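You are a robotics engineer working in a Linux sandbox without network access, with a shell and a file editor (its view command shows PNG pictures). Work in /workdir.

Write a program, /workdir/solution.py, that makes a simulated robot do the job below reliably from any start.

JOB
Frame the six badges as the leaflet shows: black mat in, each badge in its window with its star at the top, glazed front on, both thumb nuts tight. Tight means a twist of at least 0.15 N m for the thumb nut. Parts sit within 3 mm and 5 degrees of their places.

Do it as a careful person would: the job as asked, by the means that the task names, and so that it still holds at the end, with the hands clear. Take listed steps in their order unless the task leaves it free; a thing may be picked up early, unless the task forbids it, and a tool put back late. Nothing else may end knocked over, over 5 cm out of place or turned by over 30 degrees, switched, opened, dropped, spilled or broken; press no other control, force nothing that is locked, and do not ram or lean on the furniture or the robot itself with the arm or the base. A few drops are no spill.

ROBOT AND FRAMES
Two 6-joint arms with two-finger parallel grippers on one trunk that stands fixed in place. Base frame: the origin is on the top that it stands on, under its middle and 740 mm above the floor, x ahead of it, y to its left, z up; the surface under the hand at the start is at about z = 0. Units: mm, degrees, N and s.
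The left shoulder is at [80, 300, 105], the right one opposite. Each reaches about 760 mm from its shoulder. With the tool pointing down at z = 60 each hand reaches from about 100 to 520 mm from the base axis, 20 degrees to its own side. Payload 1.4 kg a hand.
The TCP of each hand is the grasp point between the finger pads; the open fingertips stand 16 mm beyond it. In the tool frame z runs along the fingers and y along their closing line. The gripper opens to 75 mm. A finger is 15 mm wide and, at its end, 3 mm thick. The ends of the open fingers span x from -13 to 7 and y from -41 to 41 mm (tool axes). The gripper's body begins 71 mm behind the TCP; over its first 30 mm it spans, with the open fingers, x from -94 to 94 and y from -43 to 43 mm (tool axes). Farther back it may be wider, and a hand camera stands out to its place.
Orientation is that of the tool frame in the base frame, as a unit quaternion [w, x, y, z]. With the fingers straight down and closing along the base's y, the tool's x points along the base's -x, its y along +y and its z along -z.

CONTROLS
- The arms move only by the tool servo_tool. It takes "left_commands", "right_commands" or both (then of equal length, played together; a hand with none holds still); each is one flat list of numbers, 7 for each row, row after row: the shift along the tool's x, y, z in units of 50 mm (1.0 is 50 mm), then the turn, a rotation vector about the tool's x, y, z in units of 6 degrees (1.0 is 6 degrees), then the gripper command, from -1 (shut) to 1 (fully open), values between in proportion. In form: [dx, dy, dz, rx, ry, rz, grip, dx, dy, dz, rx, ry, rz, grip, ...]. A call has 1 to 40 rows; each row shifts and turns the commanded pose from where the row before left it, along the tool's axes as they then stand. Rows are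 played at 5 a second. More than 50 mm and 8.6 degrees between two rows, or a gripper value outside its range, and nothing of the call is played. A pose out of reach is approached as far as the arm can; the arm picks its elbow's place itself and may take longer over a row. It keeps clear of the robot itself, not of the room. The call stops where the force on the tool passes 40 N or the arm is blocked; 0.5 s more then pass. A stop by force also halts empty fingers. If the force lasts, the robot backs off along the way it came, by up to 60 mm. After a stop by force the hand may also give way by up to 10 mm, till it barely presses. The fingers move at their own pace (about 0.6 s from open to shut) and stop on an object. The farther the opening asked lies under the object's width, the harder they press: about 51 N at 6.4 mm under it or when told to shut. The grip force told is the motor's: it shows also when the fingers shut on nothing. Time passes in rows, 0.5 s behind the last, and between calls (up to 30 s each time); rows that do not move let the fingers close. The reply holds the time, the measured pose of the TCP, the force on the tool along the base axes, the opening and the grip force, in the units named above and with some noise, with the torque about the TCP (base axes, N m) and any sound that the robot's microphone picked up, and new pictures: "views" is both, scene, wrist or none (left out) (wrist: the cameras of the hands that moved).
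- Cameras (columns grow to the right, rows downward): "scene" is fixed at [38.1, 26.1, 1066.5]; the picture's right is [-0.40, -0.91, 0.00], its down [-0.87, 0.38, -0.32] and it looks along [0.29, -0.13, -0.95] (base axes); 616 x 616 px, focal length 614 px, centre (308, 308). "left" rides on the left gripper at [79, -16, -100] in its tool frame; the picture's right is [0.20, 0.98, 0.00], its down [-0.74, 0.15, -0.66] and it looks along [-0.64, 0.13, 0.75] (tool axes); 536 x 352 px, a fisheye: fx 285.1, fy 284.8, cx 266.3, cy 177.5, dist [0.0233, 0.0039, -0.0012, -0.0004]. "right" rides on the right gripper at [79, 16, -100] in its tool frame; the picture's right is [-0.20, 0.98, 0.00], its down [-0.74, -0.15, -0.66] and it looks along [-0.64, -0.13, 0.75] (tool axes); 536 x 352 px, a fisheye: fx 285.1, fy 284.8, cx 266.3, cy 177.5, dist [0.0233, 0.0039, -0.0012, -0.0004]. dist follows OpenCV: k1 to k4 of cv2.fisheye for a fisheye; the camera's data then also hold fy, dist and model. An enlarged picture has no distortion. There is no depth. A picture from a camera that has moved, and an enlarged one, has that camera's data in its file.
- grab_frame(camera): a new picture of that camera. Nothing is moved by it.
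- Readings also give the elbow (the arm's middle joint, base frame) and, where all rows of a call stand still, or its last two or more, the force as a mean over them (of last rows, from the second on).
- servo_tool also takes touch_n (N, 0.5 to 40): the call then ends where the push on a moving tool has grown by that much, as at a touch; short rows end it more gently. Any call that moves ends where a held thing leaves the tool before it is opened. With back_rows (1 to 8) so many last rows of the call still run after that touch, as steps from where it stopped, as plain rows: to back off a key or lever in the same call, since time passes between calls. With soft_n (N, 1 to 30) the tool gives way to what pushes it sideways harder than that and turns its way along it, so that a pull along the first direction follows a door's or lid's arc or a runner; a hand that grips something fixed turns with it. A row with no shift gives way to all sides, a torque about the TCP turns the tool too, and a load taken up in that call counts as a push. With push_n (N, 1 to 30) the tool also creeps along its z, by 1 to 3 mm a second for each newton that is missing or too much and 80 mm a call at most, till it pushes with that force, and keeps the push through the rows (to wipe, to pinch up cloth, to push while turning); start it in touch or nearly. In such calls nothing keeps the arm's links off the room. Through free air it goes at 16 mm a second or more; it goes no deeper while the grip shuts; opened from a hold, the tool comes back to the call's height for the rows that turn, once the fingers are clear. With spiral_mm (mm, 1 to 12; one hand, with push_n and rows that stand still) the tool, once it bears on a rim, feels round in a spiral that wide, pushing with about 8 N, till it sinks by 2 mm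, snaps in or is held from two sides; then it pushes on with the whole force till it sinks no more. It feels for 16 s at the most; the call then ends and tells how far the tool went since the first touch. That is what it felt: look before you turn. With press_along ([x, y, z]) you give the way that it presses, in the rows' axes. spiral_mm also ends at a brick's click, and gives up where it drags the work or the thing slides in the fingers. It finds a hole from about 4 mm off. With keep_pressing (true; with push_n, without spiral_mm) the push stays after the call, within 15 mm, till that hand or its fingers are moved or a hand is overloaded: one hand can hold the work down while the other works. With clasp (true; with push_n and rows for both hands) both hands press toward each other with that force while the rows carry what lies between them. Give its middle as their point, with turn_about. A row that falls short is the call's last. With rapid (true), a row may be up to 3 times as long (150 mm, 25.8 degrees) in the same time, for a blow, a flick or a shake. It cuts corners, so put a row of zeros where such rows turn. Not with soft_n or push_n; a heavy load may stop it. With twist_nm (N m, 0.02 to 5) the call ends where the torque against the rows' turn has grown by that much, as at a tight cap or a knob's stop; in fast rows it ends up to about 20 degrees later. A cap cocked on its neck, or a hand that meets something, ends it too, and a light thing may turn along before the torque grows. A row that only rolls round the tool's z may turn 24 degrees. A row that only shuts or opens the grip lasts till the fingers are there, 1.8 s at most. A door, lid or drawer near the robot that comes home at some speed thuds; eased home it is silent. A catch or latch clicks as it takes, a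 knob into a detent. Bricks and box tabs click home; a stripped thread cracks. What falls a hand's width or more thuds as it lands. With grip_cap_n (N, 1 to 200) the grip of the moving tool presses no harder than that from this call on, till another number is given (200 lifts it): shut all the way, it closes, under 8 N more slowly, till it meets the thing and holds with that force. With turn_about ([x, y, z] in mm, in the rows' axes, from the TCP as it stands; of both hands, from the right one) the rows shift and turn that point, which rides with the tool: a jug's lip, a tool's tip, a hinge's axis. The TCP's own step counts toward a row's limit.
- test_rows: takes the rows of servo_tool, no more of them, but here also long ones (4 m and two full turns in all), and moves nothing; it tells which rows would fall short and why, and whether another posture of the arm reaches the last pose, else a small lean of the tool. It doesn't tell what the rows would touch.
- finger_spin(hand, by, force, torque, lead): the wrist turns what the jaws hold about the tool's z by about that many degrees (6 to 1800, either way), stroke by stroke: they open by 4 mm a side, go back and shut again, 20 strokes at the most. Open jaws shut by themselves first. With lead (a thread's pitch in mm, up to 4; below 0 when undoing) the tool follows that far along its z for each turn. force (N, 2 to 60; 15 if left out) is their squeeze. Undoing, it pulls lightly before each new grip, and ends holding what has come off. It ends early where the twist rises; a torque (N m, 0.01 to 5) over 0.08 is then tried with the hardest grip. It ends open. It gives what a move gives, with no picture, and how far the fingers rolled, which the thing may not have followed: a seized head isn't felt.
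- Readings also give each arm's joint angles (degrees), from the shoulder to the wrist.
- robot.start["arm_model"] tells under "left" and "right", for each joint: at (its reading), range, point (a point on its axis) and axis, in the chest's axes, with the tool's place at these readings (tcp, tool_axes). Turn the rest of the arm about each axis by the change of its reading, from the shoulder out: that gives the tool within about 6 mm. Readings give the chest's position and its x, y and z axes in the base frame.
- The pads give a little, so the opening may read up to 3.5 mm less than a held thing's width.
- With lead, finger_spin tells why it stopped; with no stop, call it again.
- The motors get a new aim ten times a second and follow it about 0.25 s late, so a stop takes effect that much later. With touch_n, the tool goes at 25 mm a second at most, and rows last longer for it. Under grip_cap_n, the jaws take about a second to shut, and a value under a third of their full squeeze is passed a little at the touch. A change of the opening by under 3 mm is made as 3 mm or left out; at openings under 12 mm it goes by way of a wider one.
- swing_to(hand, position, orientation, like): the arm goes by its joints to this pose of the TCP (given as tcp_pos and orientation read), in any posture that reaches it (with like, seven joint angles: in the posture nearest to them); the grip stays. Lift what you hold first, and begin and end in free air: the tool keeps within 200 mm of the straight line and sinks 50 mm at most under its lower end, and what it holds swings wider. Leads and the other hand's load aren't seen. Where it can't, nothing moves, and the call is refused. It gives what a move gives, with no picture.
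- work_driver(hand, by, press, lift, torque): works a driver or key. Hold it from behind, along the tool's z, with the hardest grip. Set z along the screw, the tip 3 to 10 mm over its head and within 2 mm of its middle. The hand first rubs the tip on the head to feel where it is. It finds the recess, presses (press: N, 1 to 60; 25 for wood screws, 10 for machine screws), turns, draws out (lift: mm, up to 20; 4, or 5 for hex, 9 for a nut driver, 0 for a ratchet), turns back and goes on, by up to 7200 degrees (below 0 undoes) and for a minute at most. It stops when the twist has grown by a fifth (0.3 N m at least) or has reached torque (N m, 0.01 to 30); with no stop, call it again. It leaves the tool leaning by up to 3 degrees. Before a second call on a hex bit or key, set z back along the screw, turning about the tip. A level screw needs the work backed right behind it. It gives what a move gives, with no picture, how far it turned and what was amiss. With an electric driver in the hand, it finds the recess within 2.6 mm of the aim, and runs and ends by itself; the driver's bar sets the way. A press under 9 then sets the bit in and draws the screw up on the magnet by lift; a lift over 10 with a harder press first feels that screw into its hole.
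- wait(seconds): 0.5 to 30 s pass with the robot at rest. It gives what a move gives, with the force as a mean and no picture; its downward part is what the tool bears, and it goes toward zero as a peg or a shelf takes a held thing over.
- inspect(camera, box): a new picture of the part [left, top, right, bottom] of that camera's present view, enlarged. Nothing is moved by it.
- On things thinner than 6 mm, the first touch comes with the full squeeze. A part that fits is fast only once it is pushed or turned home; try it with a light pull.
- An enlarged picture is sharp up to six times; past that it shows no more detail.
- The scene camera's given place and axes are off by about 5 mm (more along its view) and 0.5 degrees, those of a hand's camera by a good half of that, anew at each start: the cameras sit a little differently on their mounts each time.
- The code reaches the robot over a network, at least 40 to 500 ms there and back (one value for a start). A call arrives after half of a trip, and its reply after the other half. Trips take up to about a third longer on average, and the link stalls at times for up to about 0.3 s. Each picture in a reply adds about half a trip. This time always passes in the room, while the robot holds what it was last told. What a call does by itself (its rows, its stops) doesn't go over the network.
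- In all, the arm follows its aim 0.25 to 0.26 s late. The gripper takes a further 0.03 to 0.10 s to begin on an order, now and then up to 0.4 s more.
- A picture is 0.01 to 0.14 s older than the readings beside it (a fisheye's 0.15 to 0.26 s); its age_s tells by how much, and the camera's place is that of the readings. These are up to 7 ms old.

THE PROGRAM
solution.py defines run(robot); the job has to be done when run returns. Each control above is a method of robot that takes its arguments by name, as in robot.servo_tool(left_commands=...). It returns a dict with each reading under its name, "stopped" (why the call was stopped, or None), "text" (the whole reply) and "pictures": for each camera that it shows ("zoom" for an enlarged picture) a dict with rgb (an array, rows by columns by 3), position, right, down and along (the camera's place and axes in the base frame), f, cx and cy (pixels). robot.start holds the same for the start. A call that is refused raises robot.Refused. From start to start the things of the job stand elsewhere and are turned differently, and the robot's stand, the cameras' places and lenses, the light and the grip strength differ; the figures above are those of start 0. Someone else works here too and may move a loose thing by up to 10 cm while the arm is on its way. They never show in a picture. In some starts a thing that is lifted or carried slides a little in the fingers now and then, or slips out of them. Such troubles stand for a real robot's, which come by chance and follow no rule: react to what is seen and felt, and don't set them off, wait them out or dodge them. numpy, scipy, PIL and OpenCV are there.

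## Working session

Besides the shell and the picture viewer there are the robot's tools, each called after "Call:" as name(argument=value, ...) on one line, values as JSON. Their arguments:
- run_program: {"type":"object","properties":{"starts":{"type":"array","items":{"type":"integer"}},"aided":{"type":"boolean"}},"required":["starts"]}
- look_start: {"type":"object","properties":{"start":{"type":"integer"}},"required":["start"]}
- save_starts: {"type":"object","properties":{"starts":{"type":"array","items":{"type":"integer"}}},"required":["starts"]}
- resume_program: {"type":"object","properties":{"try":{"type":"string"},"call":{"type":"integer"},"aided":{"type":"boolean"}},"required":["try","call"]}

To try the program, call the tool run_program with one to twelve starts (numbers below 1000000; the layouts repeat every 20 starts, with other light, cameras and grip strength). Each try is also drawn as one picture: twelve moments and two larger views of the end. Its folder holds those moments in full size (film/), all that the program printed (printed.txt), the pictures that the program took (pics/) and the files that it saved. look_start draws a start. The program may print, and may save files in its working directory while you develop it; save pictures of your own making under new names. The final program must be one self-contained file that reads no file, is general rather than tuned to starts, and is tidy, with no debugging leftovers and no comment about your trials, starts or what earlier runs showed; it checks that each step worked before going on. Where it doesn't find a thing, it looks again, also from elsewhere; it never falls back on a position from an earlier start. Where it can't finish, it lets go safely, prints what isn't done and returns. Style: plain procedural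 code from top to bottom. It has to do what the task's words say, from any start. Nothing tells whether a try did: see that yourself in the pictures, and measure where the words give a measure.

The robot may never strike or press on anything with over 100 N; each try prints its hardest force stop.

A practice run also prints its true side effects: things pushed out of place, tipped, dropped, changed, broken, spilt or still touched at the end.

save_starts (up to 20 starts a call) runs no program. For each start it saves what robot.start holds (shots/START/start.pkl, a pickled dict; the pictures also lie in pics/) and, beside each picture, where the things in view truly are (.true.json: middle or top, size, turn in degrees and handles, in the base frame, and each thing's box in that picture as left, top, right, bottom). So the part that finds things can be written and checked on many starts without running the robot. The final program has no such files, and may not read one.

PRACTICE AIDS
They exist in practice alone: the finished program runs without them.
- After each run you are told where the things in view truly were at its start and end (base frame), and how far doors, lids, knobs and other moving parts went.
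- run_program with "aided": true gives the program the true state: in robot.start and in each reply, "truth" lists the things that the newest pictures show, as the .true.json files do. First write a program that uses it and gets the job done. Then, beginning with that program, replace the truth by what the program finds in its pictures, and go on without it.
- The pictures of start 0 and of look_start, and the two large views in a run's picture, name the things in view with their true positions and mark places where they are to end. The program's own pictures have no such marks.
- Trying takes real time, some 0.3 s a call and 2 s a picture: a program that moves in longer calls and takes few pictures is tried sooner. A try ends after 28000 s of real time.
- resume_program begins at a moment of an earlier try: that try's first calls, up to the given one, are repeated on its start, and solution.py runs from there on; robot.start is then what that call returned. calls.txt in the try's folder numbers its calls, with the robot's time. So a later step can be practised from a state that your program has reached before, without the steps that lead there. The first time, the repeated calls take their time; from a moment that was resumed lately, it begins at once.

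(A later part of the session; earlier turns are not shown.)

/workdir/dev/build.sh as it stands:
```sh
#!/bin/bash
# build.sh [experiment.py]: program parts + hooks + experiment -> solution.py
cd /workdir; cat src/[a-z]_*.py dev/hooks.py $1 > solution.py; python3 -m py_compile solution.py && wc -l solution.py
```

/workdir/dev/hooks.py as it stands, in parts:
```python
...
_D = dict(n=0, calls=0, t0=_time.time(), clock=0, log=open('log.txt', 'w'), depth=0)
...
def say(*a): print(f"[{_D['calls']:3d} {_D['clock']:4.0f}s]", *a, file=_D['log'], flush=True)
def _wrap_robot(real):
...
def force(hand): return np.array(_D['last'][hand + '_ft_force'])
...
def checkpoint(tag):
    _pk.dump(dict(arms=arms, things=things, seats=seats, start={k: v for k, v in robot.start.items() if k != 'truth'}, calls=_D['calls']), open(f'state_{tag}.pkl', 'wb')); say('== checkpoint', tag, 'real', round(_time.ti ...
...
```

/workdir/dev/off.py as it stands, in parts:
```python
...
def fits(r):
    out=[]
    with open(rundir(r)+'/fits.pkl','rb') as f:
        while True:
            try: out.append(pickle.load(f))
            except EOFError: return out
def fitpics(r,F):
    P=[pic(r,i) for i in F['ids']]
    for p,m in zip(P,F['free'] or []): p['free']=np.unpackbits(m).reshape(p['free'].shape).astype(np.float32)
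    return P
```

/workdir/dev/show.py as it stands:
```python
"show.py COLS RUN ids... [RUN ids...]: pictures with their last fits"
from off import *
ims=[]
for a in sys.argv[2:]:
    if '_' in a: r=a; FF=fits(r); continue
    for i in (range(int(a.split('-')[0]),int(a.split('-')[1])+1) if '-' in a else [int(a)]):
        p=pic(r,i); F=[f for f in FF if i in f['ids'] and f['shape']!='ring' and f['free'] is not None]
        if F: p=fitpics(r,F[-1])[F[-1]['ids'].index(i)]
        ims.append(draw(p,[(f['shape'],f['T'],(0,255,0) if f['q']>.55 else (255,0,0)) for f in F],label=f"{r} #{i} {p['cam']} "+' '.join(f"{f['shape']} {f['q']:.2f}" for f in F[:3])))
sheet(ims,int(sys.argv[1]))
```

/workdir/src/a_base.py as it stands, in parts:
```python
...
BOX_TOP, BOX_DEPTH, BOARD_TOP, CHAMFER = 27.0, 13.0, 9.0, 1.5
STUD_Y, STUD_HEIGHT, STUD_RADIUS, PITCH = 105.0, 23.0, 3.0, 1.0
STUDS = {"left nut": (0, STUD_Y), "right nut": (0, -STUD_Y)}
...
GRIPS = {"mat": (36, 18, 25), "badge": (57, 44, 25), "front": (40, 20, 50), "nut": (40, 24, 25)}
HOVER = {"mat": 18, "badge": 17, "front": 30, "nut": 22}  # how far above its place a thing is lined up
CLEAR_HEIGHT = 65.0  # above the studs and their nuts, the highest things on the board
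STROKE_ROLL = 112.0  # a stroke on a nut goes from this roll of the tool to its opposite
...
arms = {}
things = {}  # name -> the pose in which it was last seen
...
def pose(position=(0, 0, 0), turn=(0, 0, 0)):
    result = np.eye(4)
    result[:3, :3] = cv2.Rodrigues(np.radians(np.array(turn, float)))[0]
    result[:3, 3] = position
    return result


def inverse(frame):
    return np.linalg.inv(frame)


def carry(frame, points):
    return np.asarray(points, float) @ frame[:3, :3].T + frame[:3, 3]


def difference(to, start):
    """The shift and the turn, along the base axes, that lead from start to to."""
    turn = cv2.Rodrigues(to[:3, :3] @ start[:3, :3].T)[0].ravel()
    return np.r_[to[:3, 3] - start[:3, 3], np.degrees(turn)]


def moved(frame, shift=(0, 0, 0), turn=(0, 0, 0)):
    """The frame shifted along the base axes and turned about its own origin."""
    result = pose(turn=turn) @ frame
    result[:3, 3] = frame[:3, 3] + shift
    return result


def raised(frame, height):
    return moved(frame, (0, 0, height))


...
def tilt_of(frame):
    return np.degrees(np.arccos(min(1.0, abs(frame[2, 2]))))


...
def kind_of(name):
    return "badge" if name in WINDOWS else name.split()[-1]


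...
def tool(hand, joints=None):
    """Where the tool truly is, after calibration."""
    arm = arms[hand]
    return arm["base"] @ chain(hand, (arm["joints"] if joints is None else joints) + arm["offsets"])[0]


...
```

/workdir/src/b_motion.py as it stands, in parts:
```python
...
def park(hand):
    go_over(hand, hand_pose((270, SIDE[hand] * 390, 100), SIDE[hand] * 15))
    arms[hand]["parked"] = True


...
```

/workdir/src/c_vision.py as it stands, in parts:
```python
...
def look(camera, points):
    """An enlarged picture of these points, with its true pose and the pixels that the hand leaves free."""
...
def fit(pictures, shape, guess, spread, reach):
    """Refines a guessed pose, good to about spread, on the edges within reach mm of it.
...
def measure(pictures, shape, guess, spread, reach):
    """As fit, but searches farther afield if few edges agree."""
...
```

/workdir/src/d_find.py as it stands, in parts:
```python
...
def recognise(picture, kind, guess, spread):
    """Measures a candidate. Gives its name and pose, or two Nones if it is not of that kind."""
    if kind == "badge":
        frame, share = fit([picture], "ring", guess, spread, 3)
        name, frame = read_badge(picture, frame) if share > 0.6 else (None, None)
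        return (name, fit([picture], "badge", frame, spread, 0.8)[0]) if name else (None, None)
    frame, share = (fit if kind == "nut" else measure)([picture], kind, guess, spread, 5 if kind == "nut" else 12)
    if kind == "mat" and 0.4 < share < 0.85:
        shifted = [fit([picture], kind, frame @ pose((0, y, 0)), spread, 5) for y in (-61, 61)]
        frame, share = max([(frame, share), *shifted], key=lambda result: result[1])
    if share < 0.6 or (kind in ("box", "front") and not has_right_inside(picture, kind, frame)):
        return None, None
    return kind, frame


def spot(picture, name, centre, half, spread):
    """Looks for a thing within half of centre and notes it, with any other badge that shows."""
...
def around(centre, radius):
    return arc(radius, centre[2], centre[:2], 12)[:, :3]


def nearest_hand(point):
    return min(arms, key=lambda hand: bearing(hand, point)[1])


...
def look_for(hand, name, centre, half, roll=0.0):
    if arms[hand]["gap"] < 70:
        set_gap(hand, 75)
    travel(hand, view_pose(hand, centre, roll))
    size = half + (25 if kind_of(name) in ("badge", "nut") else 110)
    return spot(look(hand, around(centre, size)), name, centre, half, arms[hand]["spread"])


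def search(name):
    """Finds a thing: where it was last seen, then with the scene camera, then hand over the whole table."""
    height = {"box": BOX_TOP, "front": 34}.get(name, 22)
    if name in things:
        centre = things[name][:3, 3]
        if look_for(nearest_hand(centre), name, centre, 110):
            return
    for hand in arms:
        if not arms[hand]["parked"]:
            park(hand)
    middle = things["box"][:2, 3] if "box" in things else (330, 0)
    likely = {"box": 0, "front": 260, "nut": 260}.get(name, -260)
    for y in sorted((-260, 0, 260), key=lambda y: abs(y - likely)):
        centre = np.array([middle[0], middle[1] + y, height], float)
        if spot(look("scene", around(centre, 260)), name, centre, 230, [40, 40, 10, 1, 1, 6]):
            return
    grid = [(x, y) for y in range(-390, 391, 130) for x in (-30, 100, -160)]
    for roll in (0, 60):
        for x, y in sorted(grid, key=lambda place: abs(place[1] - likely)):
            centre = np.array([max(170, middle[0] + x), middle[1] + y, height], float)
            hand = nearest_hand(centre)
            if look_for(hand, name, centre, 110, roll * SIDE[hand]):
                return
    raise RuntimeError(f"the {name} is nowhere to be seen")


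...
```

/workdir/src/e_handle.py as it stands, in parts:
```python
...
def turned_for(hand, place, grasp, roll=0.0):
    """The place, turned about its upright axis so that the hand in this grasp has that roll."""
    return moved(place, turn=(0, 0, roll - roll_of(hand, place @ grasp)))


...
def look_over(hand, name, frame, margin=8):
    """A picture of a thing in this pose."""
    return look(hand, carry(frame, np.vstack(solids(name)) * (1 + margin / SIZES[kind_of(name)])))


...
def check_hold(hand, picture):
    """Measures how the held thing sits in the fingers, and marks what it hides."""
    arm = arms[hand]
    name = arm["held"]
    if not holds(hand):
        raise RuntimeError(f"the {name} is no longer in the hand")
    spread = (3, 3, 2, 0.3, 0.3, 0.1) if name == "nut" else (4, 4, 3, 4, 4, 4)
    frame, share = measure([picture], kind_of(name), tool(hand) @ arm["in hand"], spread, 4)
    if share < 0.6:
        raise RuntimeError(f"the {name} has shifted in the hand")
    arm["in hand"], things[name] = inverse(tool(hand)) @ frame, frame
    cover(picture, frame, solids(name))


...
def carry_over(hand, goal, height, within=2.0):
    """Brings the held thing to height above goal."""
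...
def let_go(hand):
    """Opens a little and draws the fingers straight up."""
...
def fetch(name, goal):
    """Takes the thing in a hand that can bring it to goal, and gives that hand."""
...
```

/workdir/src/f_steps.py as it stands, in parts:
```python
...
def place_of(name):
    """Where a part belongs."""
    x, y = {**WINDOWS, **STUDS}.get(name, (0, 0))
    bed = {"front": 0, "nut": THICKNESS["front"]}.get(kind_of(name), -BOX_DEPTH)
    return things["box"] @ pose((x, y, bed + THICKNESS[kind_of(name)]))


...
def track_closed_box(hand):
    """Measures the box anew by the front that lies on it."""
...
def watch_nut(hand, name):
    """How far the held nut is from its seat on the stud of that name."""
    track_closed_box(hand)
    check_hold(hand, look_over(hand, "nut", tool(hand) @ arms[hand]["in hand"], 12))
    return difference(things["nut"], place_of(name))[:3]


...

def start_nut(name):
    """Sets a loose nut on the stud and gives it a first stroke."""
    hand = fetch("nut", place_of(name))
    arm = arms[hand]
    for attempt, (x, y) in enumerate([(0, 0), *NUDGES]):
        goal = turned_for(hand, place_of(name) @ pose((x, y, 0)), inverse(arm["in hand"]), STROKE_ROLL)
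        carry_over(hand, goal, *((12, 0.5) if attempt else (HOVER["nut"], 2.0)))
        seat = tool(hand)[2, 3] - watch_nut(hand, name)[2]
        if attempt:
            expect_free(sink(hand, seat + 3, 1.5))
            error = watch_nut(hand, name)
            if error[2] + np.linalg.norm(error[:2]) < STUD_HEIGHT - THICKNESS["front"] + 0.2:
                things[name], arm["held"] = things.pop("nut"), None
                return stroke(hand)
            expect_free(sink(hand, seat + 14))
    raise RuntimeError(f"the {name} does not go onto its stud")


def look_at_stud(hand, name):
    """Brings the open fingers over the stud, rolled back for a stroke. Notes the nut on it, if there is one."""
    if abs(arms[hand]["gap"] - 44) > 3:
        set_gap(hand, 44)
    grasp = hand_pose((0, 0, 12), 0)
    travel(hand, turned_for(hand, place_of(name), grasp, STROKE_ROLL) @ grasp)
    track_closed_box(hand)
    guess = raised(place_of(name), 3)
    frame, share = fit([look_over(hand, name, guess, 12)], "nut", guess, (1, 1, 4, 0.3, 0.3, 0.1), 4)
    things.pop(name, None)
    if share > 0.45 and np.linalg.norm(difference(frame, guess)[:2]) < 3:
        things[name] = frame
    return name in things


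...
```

View /workdir/tmp/a.png

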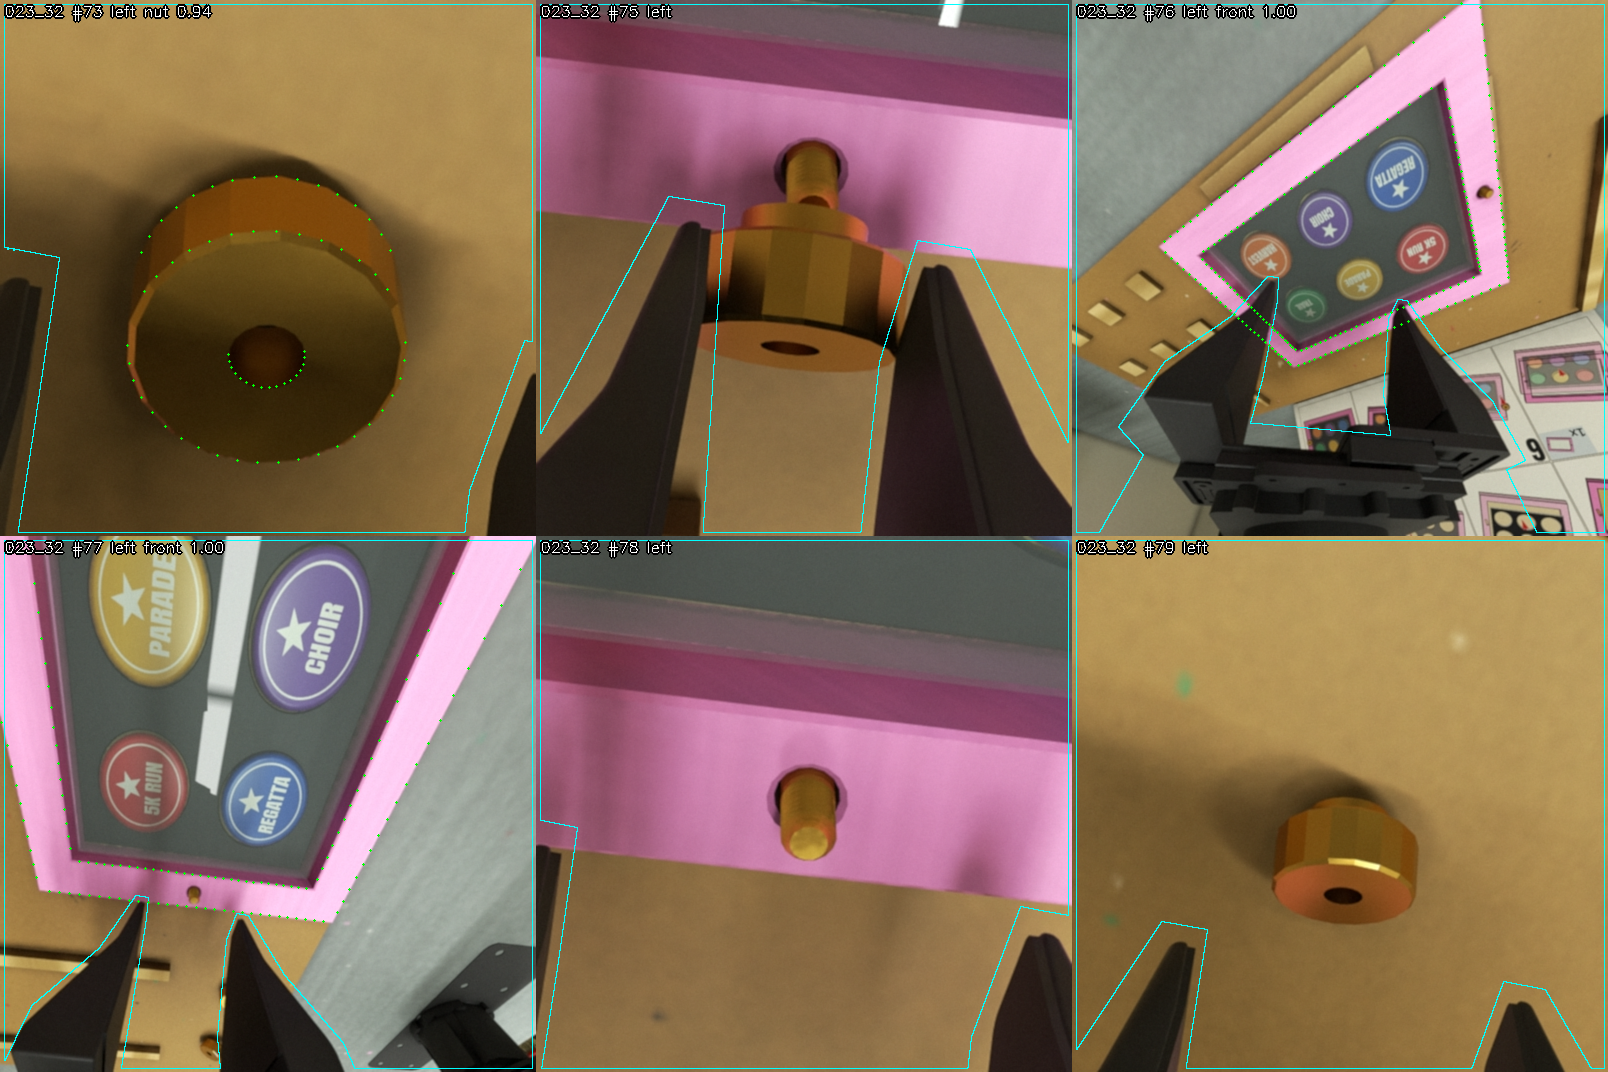

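```bash
cd /workdir && python3 - <<'E'
import re
p='src/f_steps.py'; s=open(p).read()
a=s.index('def start_nut(name):'); b=s.index('def look_at_stud')
s=s[:a]+'''def find_stud(hand, name):
    """How far the stud, seen from under the held nut, stands from the middle of its hole in the front."""
    track_closed_box(hand)
    picture = look_over(hand, "nut", raised(tool(hand) @ arms[hand]["in hand"], -5), 14)
    check_hold(hand, picture)
    guess = things["box"] @ pose((*STUDS[name], STUD_HEIGHT))
    frame, share = fit([picture], "stud", guess, (2, 2, 0.05, 0.1, 0.1, 0.1), 2.5)
    if share < 0.6:
        raise RuntimeError(f"the stud for the {name} does not show")
    return difference(frame, guess)[:3]


def start_nut(name):
    """Lines a loose nut up just over the stud's tip and lets it settle on. Pushed on, it would jolt the badges."""
    hand = fetch("nut", place_of(name))
    arm = arms[hand]
    carry_over(hand, turned_for(hand, place_of(name), inverse(arm["in hand"]), 90), HOVER["nut"])
    offset = find_stud(hand, name)
    for attempt in range(8):
        carry_over(hand, turned_for(hand, moved(place_of(name), offset), inverse(arm["in hand"]), 90), 10.5, 0.4)
        error = watch_nut(hand, name) - offset
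        if np.linalg.norm(error[:2]) < 0.5 + 0.04 * attempt and error[2] < 11.5 + 0.1 * attempt:
            return let_go(hand)
    raise RuntimeError(f"the {name} could not be lined up with its stud")


'''+s[b:]
s=s.replace('''        things[name] = frame
    return name in things''','''        things[name] = frame
        things.pop("nut", None)
    return name in things''')
open(p,'w').write(s)
p='src/a_base.py'; s=open(p).read()
s=s.replace('"nut": 22}  # how far','"nut": 28}  # how far')
open(p,'w').write(s)
p='src/d_find.py'; s=open(p).read()
old=s[s.index('def search(name):'):s.index('    grid = [(x, y) for y in range(-390')]
new='''def look_again(name):
    """Looks with a hand's camera around the place where the thing was last seen, and forgets that place if in vain."""
    centre = things.pop(name)[:3, 3]
    return look_for(nearest_hand(centre), name, centre, 110)


def search(name):
    """Finds a thing: where it was last seen, then with the scene camera, then hand over the whole table."""
    height = {"box": BOX_TOP, "front": 34}.get(name, 22)
    if name in things and look_again(name):
        return
    middle = things["box"][:2, 3] if "box" in things else (330, 0)
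    likely = {"box": 0, "front": 260, "nut": 260}.get(name, -260)
    for y in sorted((-260, 0, 260), key=lambda y: abs(y - likely)):
        for hand in arms:
            if not arms[hand]["parked"]:
                park(hand)
        centre = np.array([middle[0], middle[1] + y, height], float)
        if spot(look("scene", around(centre, 260)), name, centre, 230, [40, 40, 10, 1, 1, 6]) and look_again(name):
            return
'''
s=s.replace(old,new)
open(p,'w').write(s)
E
cd dev && cat > t15.py <<'E'
from off import *
import time
for r in ['023_21','023_23','023_27','023_32','025_23']:
    for F in fits(r):
        if F['shape']=='nut' and tuple(F['spread'])==(3,3,2,.3,.3,.1):
            P=fitpics(r,F); t=time.time(); T,q=fit(P,'nut',F['guess'],(3,3,2,5,5,.1),4); t=time.time()-t
            tl=P[0]['tool']; d=difference(T,F['T']); R=tl[:3,:3]
            print(r,F['ids'],f"q {F['q']:.2f} {q:.2f}",'tool-axes d',d[:3]@R,d[3:]@R,'bottom',(carry(T,(0,0,-14))-carry(F['T'],(0,0,-14)))@R, f'{t:.3f}s')
E
python3 t15.py
```

```text
023_21 [91] q 0.91 0.91 tool-axes d [ 0.03 -0.04 -0.08] [-0.45  0.4  -0.  ] bottom [ 0.13  0.07 -0.08] 0.052s
023_21 [93] q 0.81 0.83 tool-axes d [-0.13 -0.05  0.05] [-1.48  0.79 -0.01] bottom [0.07 0.31 0.04] 0.058s
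023_21 [95] q 0.68 0.71 tool-axes d [-0.02 -0.04  0.01] [-0.61 -0.03 -0.  ] bottom [-0.02  0.11  0.01] 0.049s
023_21 [125] q 0.88 0.92 tool-axes d [ 0.01  0.06 -0.64] [-0.07  4.19  0.02] bottom [ 1.03  0.08 -0.68] 0.050s
023_21 [127] q 0.88 0.98 tool-axes d [ 0.22  0.1  -0.96] [ 0.01  4.44 -0.02] bottom [ 1.31  0.09 -1.  ] 0.047s
023_21 [129] q 0.88 0.94 tool-axes d [ 0.03  0.03 -0.63] [-0.52  4.33 -0.  ] bottom [ 1.08  0.15 -0.67] 0.049s
023_23 [85] q 0.94 0.90 tool-axes d [ 0.08 -0.06 -0.13] [-1.02  0.43  0.01] bottom [ 0.19  0.19 -0.13] 0.048s
023_23 [87] q 0.90 0.90 tool-axes d [-0.07 -0.01  0.11] [-0.77 -0.15  0.  ] bottom [-0.1   0.18  0.11] 0.035s
023_23 [89] q 0.84 0.82 tool-axes d [-0.08  0.02  0.15] [-0.16 -0.35 -0.  ] bottom [-0.16  0.06  0.15] 0.052s
023_23 [116] q 0.88 0.90 tool-axes d [-0.   -0.1  -0.44] [-0.23  3.48 -0.01] bottom [ 0.85 -0.04 -0.46] 0.060s
023_23 [118] q 0.94 0.94 tool-axes d [-0.02 -0.03 -0.02] [-0.79  0.27 -0.  ] bottom [ 0.05  0.16 -0.02] 0.049s
023_23 [120] q 0.75 0.79 tool-axes d [-0.06 -0.01  0.08] [-0.59 -0.07 -0.  ] bottom [-0.08  0.14  0.08] 0.047s
023_27 [106] q 0.87 0.89 tool-axes d [ 0.31 -0.11 -0.49] [-1.    1.05  0.02] bottom [ 0.57  0.13 -0.5 ] 0.061s
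023_27 [108] q 0.91 0.94 tool-axes d [ 0.13 -0.07 -0.61] [0.17 3.39 0.04] bottom [ 0.95 -0.11 -0.65] 0.052s
023_27 [110] q 0.62 0.66 tool-axes d [-0.04 -0.13 -0.04] [-1.61  0.33  0.02] bottom [ 0.04  0.27 -0.05] 0.044s
023_27 [143] q 0.86 0.86 tool-axes d [-0.11 -0.01 -0.35] [-0.38  3.98  0.03] bottom [ 0.86  0.08 -0.38] 0.053s
023_27 [145] q 0.90 0.92 tool-axes d [-0.05  0.03 -0.41] [0.22 3.38 0.04] bottom [ 0.77 -0.02 -0.43] 0.048s
023_27 [147] q 0.86 0.94 tool-axes d [ 0.03  0.06 -0.54] [ 0.18  3.88 -0.05] bottom [ 0.97  0.01 -0.57] 0.046s
023_27 [149] q 0.90 0.94 tool-axes d [ 0.03 -0.02 -0.53] [-0.81  3.57  0.01] bottom [ 0.9   0.18 -0.55] 0.059s
023_27 [151] q 0.90 0.82 tool-axes d [-0.02 -0.01 -0.46] [-0.87  3.08  0.01] bottom [ 0.73  0.21 -0.48] 0.054s
023_27 [153] q 0.86 0.92 tool-axes d [-0.06 -0.02 -0.46] [-0.45  3.77  0.04] bottom [ 0.86  0.09 -0.49] 0.047s
023_27 [155] q 0.86 0.82 tool-axes d [ 0.18  0.08 -0.84] [-0.2   3.57  0.03] bottom [ 1.05  0.13 -0.87] 0.081s
023_32 [75] q 0.18 0.16 tool-axes d [ 0.21 -0.19  0.57] [ 1.57 -1.24  0.01] bottom [-0.09 -0.58  0.56] 0.055s
023_32 [84] q 0.89 0.83 tool-axes d [-0.08 -0.08  0.06] [-2.2   0.5  -0.03] bottom [0.04 0.45 0.05] 0.046s
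023_32 [86] q 0.87 0.85 tool-axes d [-0.17  0.   -0.19] [0.46 3.86 0.04] bottom [ 0.77 -0.11 -0.21] 0.050s
023_32 [88] q 0.75 0.75 tool-axes d [-0.15  0.02  0.33] [-0.7  -0.79 -0.02] bottom [-0.34  0.19  0.32] 0.072s
023_32 [119] q 0.87 0.96 tool-axes d [ 0.13  0.05 -0.75] [-1.05  4.47  0.06] bottom [ 1.22  0.31 -0.81] 0.050s
023_32 [121] q 0.88 0.92 tool-axes d [-0.01 -0.01 -0.64] [-1.09  4.11  0.07] bottom [ 0.99  0.26 -0.68] 0.055s
023_32 [123] q 0.85 0.86 tool-axes d [ 0.2   0.1  -0.97] [-0.96  4.39  0.06] bottom [ 1.27  0.33 -1.02] 0.053s
025_23 [6] q 0.94 0.96 tool-axes d [ 0.04 -0.03 -0.09] [-0.54  0.4  -0.01] bottom [ 0.14  0.1  -0.09] 0.047s
025_23 [8] q 0.86 0.88 tool-axes d [-0.09 -0.    0.15] [-0.6  -0.33 -0.01] bottom [-0.17  0.15  0.15] 0.053s
025_23 [10] q 0.88 0.88 tool-axes d [-0.04  0.01  0.12] [-0.39 -0.51 -0.01] bottom [-0.16  0.1   0.12] 0.062s
025_23 [13] q 0.88 0.92 tool-axes d [-0.1   0.04  0.24] [-0.04 -0.95 -0.  ] bottom [-0.33  0.05  0.23] 0.052s
025_23 [20] q 0.19 0.21 tool-axes d [-0.1   0.03  0.19] [-0.32 -1.12  0.01] bottom [-0.37  0.1   0.18] 0.066s
025_23 [22] q 0.96 0.96 tool-axes d [ 0.09 -0.02 -0.17] [ 0.3   0.51 -0.  ] bottom [ 0.21 -0.09 -0.17] 0.047s
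025_23 [24] q 0.92 0.92 tool-axes d [-0.06 -0.07 -0.41] [ 0.78  3.87 -0.03] bottom [ 0.89 -0.26 -0.44] 0.043s
025_23 [27] q 0.90 0.84 tool-axes d [-0.06 -0.02 -0.35] [ 0.88  3.11 -0.02] bottom [ 0.7  -0.24 -0.36] 0.053s
025_23 [34] q 0.96 0.94 tool-axes d [ 0.13 -0.03 -0.22] [ 0.25  0.55 -0.01] bottom [ 0.27 -0.09 -0.22] 0.055s
025_23 [36] q 0.96 0.96 tool-axes d [ 0.13 -0.04 -0.23] [ 0.27  0.67 -0.  ] bottom [ 0.3  -0.1  -0.23] 0.045s
025_23 [38] q 0.90 0.90 tool-axes d [0.   0.03 0.03] [ 0.23 -0.3   0.  ] bottom [-0.07 -0.03  0.03] 0.047s
025_23 [40] q 0.88 0.90 tool-axes d [ 0.   -0.01 -0.01] [-0.15  0.08 -0.  ] bottom [ 0.02  0.03 -0.02] 0.056s
025_23 [43] q 0.82 0.90 tool-axes d [ 0.35 -0.1  -0.68] [ 1.04  2.08 -0.03] bottom [ 0.85 -0.36 -0.69] 0.048s
025_23 [50] q 0.68 0.94 tool-axes d [ 0.9   0.03 -1.39] [ 0.01  0.4  -0.01] bottom [ 1.    0.03 -1.39] 0.051s
025_23 [52] q 0.94 0.94 tool-axes d [ 0.16 -0.03 -0.25] [ 0.3   0.5  -0.02] bottom [ 0.28 -0.1  -0.25] 0.050s
025_23 [54] q 0.88 0.90 tool-axes d [ 0.02 -0.   -0.48] [ 1.3   3.69 -0.11] bottom [ 0.92 -0.32 -0.5 ] 0.050s
025_23 [56] q 0.90 0.90 tool-axes d [-0.01  0.04  0.06] [ 0.41 -0.44  0.01] bottom [-0.11 -0.06  0.06] 0.052s
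025_23 [59] q 0.90 0.90 tool-axes d [-0.02  0.03  0.05] [ 0.3  -0.23  0.01] bottom [-0.07 -0.04  0.05] 0.053s
025_23 [66] q 0.20 0.23 tool-axes d [-0.29  0.04  0.36] [-0.26  2.11 -0.08] bottom [0.22 0.1  0.34] 0.052s
025_23 [68] q 0.94 0.94 tool-axes d [ 0.1  -0.03 -0.19] [-0.16  0.57 -0.02] bottom [ 0.24  0.   -0.2 ] 0.051s
025_23 [70] q 0.90 0.90 tool-axes d [-0.08  0.02  0.15] [ 0.02 -0.44  0.01] bottom [-0.19  0.01  0.16] 0.045s
025_23 [73] q 0.90 0.90 tool-axes d [-0.1  -0.02  0.15] [-0.56 -0.21  0.01] bottom [-0.15  0.12  0.15] 0.046s
```

```bash
cd /workdir && python3 - <<'E'
p='src/f_steps.py'; s=open(p).read()
s=s.replace('''    carry_over(hand, turned_for(hand, place_of(name), inverse(arm["in hand"]), 90), HOVER["nut"])
''','''    carry_over(hand, turned_for(hand, place_of(name), inverse(arm["in hand"]), STROKE_ROLL), HOVER["nut"])
''')
s=s.replace('''        carry_over(hand, turned_for(hand, moved(place_of(name), offset), inverse(arm["in hand"]), 90), 10.5, 0.4)
''','''        goal = turned_for(hand, moved(place_of(name), offset), inverse(arm["in hand"]), STROKE_ROLL)
        carry_over(hand, goal, 10.5, 0.4)
''')
open(p,'w').write(s)
p='src/e_handle.py'; s=open(p).read()
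s=s.replace('''    spread = (3, 3, 2, 0.3, 0.3, 0.1) if name == "nut" else (4, 4, 3, 4, 4, 4)
    frame, share = measure([picture], kind_of(name), tool(hand) @ arm["in hand"], spread, 4)
''','''    guess = tool(hand) @ arm["in hand"]
    frame, share = measure([picture], kind_of(name), guess, (4, 4, 3, 4, 4, 4), 4)
    if name == "nut" and tilt_of(inverse(guess) @ frame) < 6.5:  # a smaller tilt is not told from its chamfer
        frame, share = measure([picture], "nut", guess, (3, 3, 2, 0.3, 0.3, 0.1), 4)
''')
open(p,'w').write(s)
E
cat dev/t11.py dev/t12.py; sed -n '/choose_grasp mat/,+3p' runs/023_start21/log.txt | head -12 | cut -c1-200; grep -B6 'no hand reaches' runs/023_start21/log.txt | cut -c1-200; cd dev; python3 show.py 3 023_25 61-63 025_23 76 79 80
```

```text
"badge poses in the box frame through a run"
from off import *
r=sys.argv[1]; FF=fits(r)
log=open(rundir(r)+'/log.txt').read().split('\n')
for f in FF:
    if f['shape'] not in('front','display','box') or f['q']<.75 or f['ids'][0]<int(sys.argv[2]): continue
    i=f['ids'][0]; p=fitpics(r,f)[0]
    if p['cam']=='scene': continue
    B=f['T'] if f['shape']!='front' else f['T']@pose((0,0,-15))
    if np.linalg.norm(B[:3,3]-p['things']['box'][:3,3])>8: continue
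    out=''
    for n,(x,y) in WINDOWS.items():
        g=B@pose((x,y,-5)); T,q=fit([p],'badge',g,(4,4,1,1,1,8),3)
        e=difference(inverse(g)@T,np.eye(4)); out+=f' | {n[0]} {e[0]:4.1f} {e[1]:4.1f} {e[5]:4.1f}' if q>.7 else ' |'+' '*17
    print(f"{i:3d} {p['cam'][0]} {f['shape'][:3]} yaw {yaw_of(B):5.2f}",out)
"changes of badge poses between successive front fits, with the log lines between"
from off import *
import re
r=sys.argv[1]; FF=fits(r)
log=open(rundir(r)+'/log.txt').read().split('\n')
last={}; lastline=None; seen=set()
for f in FF:
    if f['shape'] not in('front',) or f['q']<.75 or f['ids'][0] in seen: continue
    i=f['ids'][0]; p=fitpics(r,f)[0]; seen.add(i)
    if p['cam']=='scene' or 'box' not in p['things']: continue
    B=f['T']@pose((0,0,-15))
    if np.linalg.norm(B[:3,3]-p['things']['box'][:3,3])>5: continue
    now={}
    for n,(x,y) in WINDOWS.items():
        g=B@pose((x,y,-5)); T,q=fit([p],'badge',g,(4,4,1,1,1,8),3)
        if q>.7: now[n]=difference(inverse(g)@T,np.eye(4))[[0,1,5]]
    ln=[k for k,l in enumerate(log) if f'fit [{i}] front' in l][0]
    d={n:now[n]-last[n] for n in now if n in last}
    if lastline:
        between=[l for l in log[lastline:ln+4] if re.search('sink|watch_nut',l)]
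        big=d and (max(np.abs(v[2]) for v in d.values())>.9 or max(np.hypot(*v[:2]) for v in d.values())>.7)
        sinks=[l for l in log[lastline:ln] if 'sink' in l]
        if big or (sinks and len(sinks)<2):
            print(i,'JUMP' if big else 'calm',' '.join(f'{n[0]}{v.round(1)}' for n,v in d.items()))
            for l in between[-3:]: print('      ',l[:120])
    last=now; lastline=ln
[ 34   90s]   choose_grasp mat [292.57  20.7   17.     0.     0.     0.4 ] False -> None
[ 34   90s] > relay mat
[ 34   90s] XX relay no hand reaches the mat
[ 35   93s] > find_box_again False
[ 44  117s]   choose_grasp mat [291.56  20.87  16.05  -0.18   0.31   0.41] False -> right [ -0.  -0.  10.   0. 180. -90.]
[ 44  117s] > pick_up right mat [ -0.  -0.  10.   0. 180. -90.]
[ 45  120s]   gap right 36 -> 36.0 0.1
[ 47  122s]   fit [25] mat [ 412.56 -180.67   17.84   -0.53   -0.01    0.05] d [ 3.76  4.56  2.8  -0.53 -0.02 -1.95] q 0.60
[ 47  122s]   choose_grasp mat [291.56  20.87  16.05  -0.18   0.31   0.41] False -> right [ -0.  -0.  10.   0. 180. -90.]
[ 47  122s] > pick_up right mat [ -0.  -0.  10.   0. 180. -90.]
[ 48  124s]   gap right 36 -> 36.0 0.1
[ 50  129s]   fit [26] mat [ 413.15 -241.27   19.29   -0.56    0.41    0.26] d [-0.16  2.27  0.35 -0.56  0.41 -1.74] q 0.95
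[ 34   90s]   fit [19] mat [ 384.09 -209.89   15.13   -0.44   -0.77  -89.95] d [13.52  5.41 -6.87 -0.44 -0.77  0.06] q 0.67
[ 34   90s]   fit [19] mat [ 319.98 -209.04   14.73   -2.81   -5.31  -91.94] d [-1.93  0.7  -1.21 -2.07 -4.91 -1.59] q 0.37
[ 34   90s]   fit [19] mat [ 444.91 -209.73   15.85   -0.36   -0.47  -89.63] d [ 1.01  0.43 -1.05  0.29 -0.02  0.58] q 0.46
[ 34   90s]   spot 19 mat True [ 382.9  -209.95   16.42   -0.65   -0.45   89.79]
[ 34   90s]   choose_grasp mat [292.57  20.7   17.     0.     0.     0.4 ] False -> None
[ 34   90s] > relay mat
[ 34   90s] XX relay no hand reaches the mat
```

View /workdir/tmp/a.png

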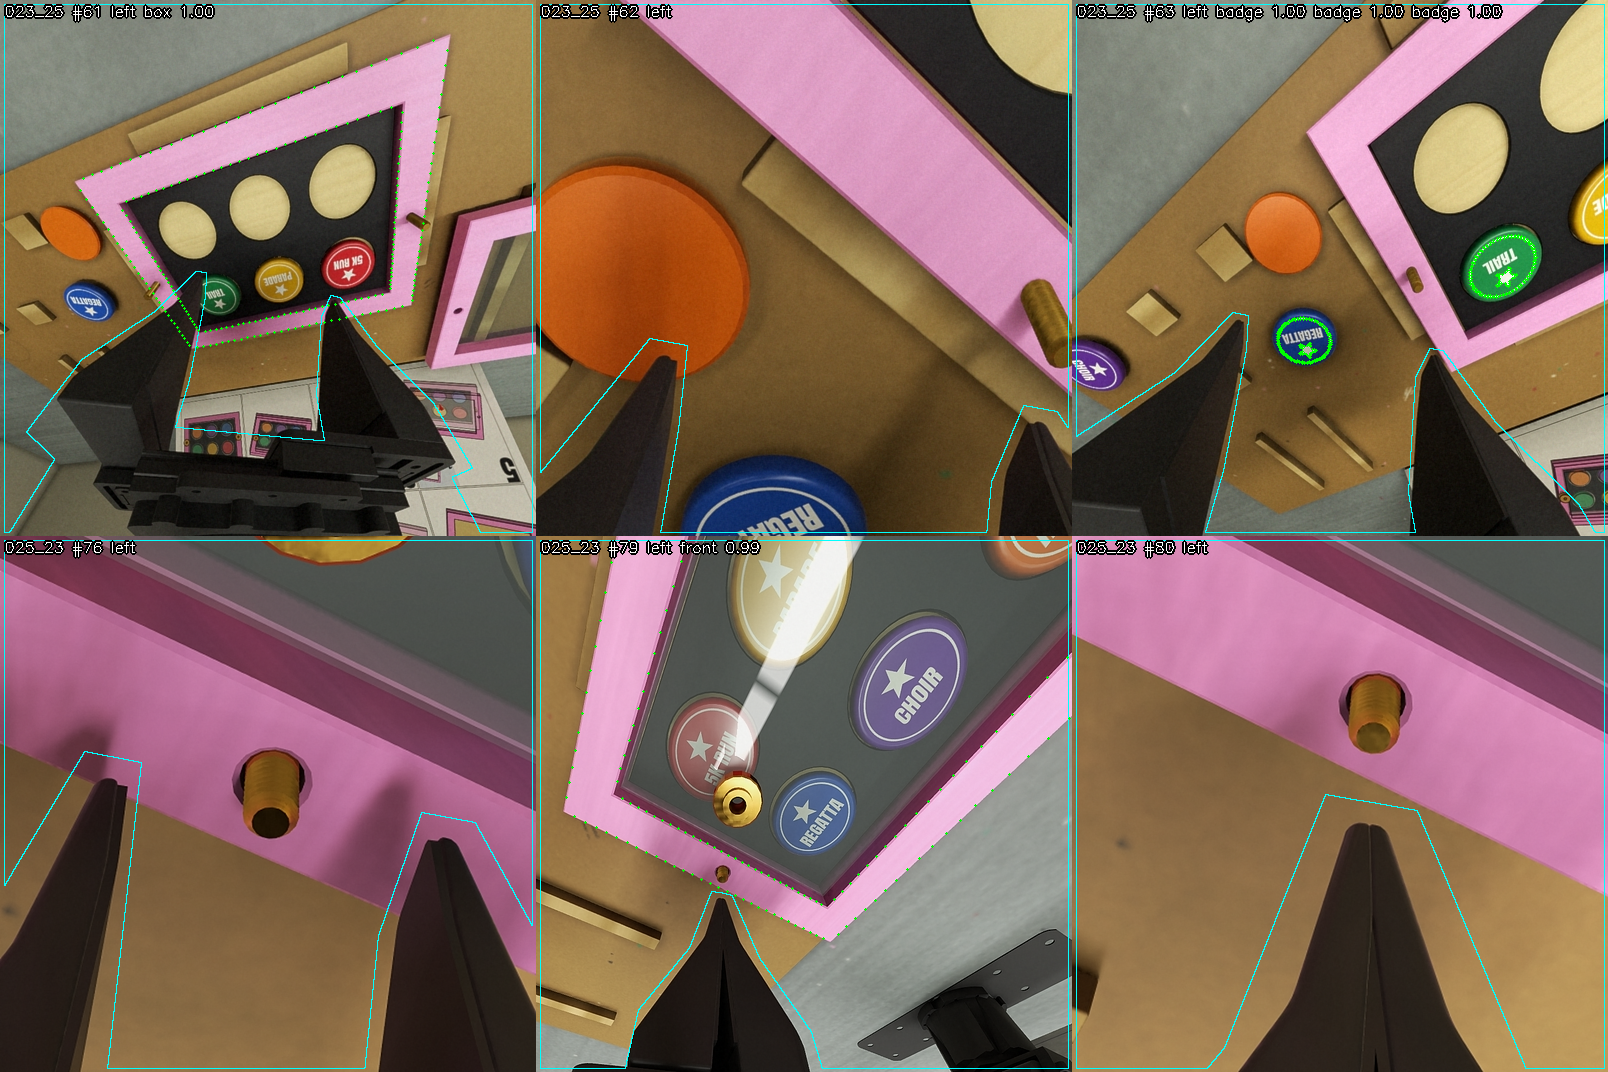

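```bash
cd /workdir && python3 - <<'E'
p='src/d_find.py'; s=open(p).read()
s=s.replace('''    if share < 0.6 or (kind in ("box", "front") and not has_right_inside''','''    if share < (0.7 if kind == "mat" else 0.6) or (kind in ("box", "front") and not has_right_inside''')
open(p,'w').write(s)
E
cat > dev/x2.py <<'E'
_run, _persist = run, persist
def persist(step, *a):
    r = _persist(step, *a); tag = (a[0] if a else getattr(step,'tag',step.__name__)).replace(' ', '_'); say('STEP', tag, r); checkpoint(tag); return r
_stroke = stroke
def stroke(hand):
    r = _stroke(hand); say('  stroke', hand, r); return r
_watch_nut = watch_nut
def watch_nut(hand, name):
    r = _watch_nut(hand, name); say('  watch_nut', r, 'F', force(hand)); return r
_find_stud = find_stud
def find_stud(hand, name):
    r = _find_stud(hand, name); say('  find_stud', r); return r
_search = search
def search(name):
    try: return _search(name)
    except RuntimeError as e:
        if 'nowhere' in str(e): checkpoint('lost'); raise KeyError(str(e))
        raise
_free_hands = free_hands
def free_hands():
    _D['mishaps'] = _D.get('mishaps', 0) + 1; checkpoint(f"mishap{_D['mishaps']}"); return _free_hands()
def run(real):
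    try: _run(_wrap_robot(real))
    except Exception: print(_tb.format_exc()[-600:])
E
dev/build.sh dev/x2.py
```

```text
1442 solution.py
```

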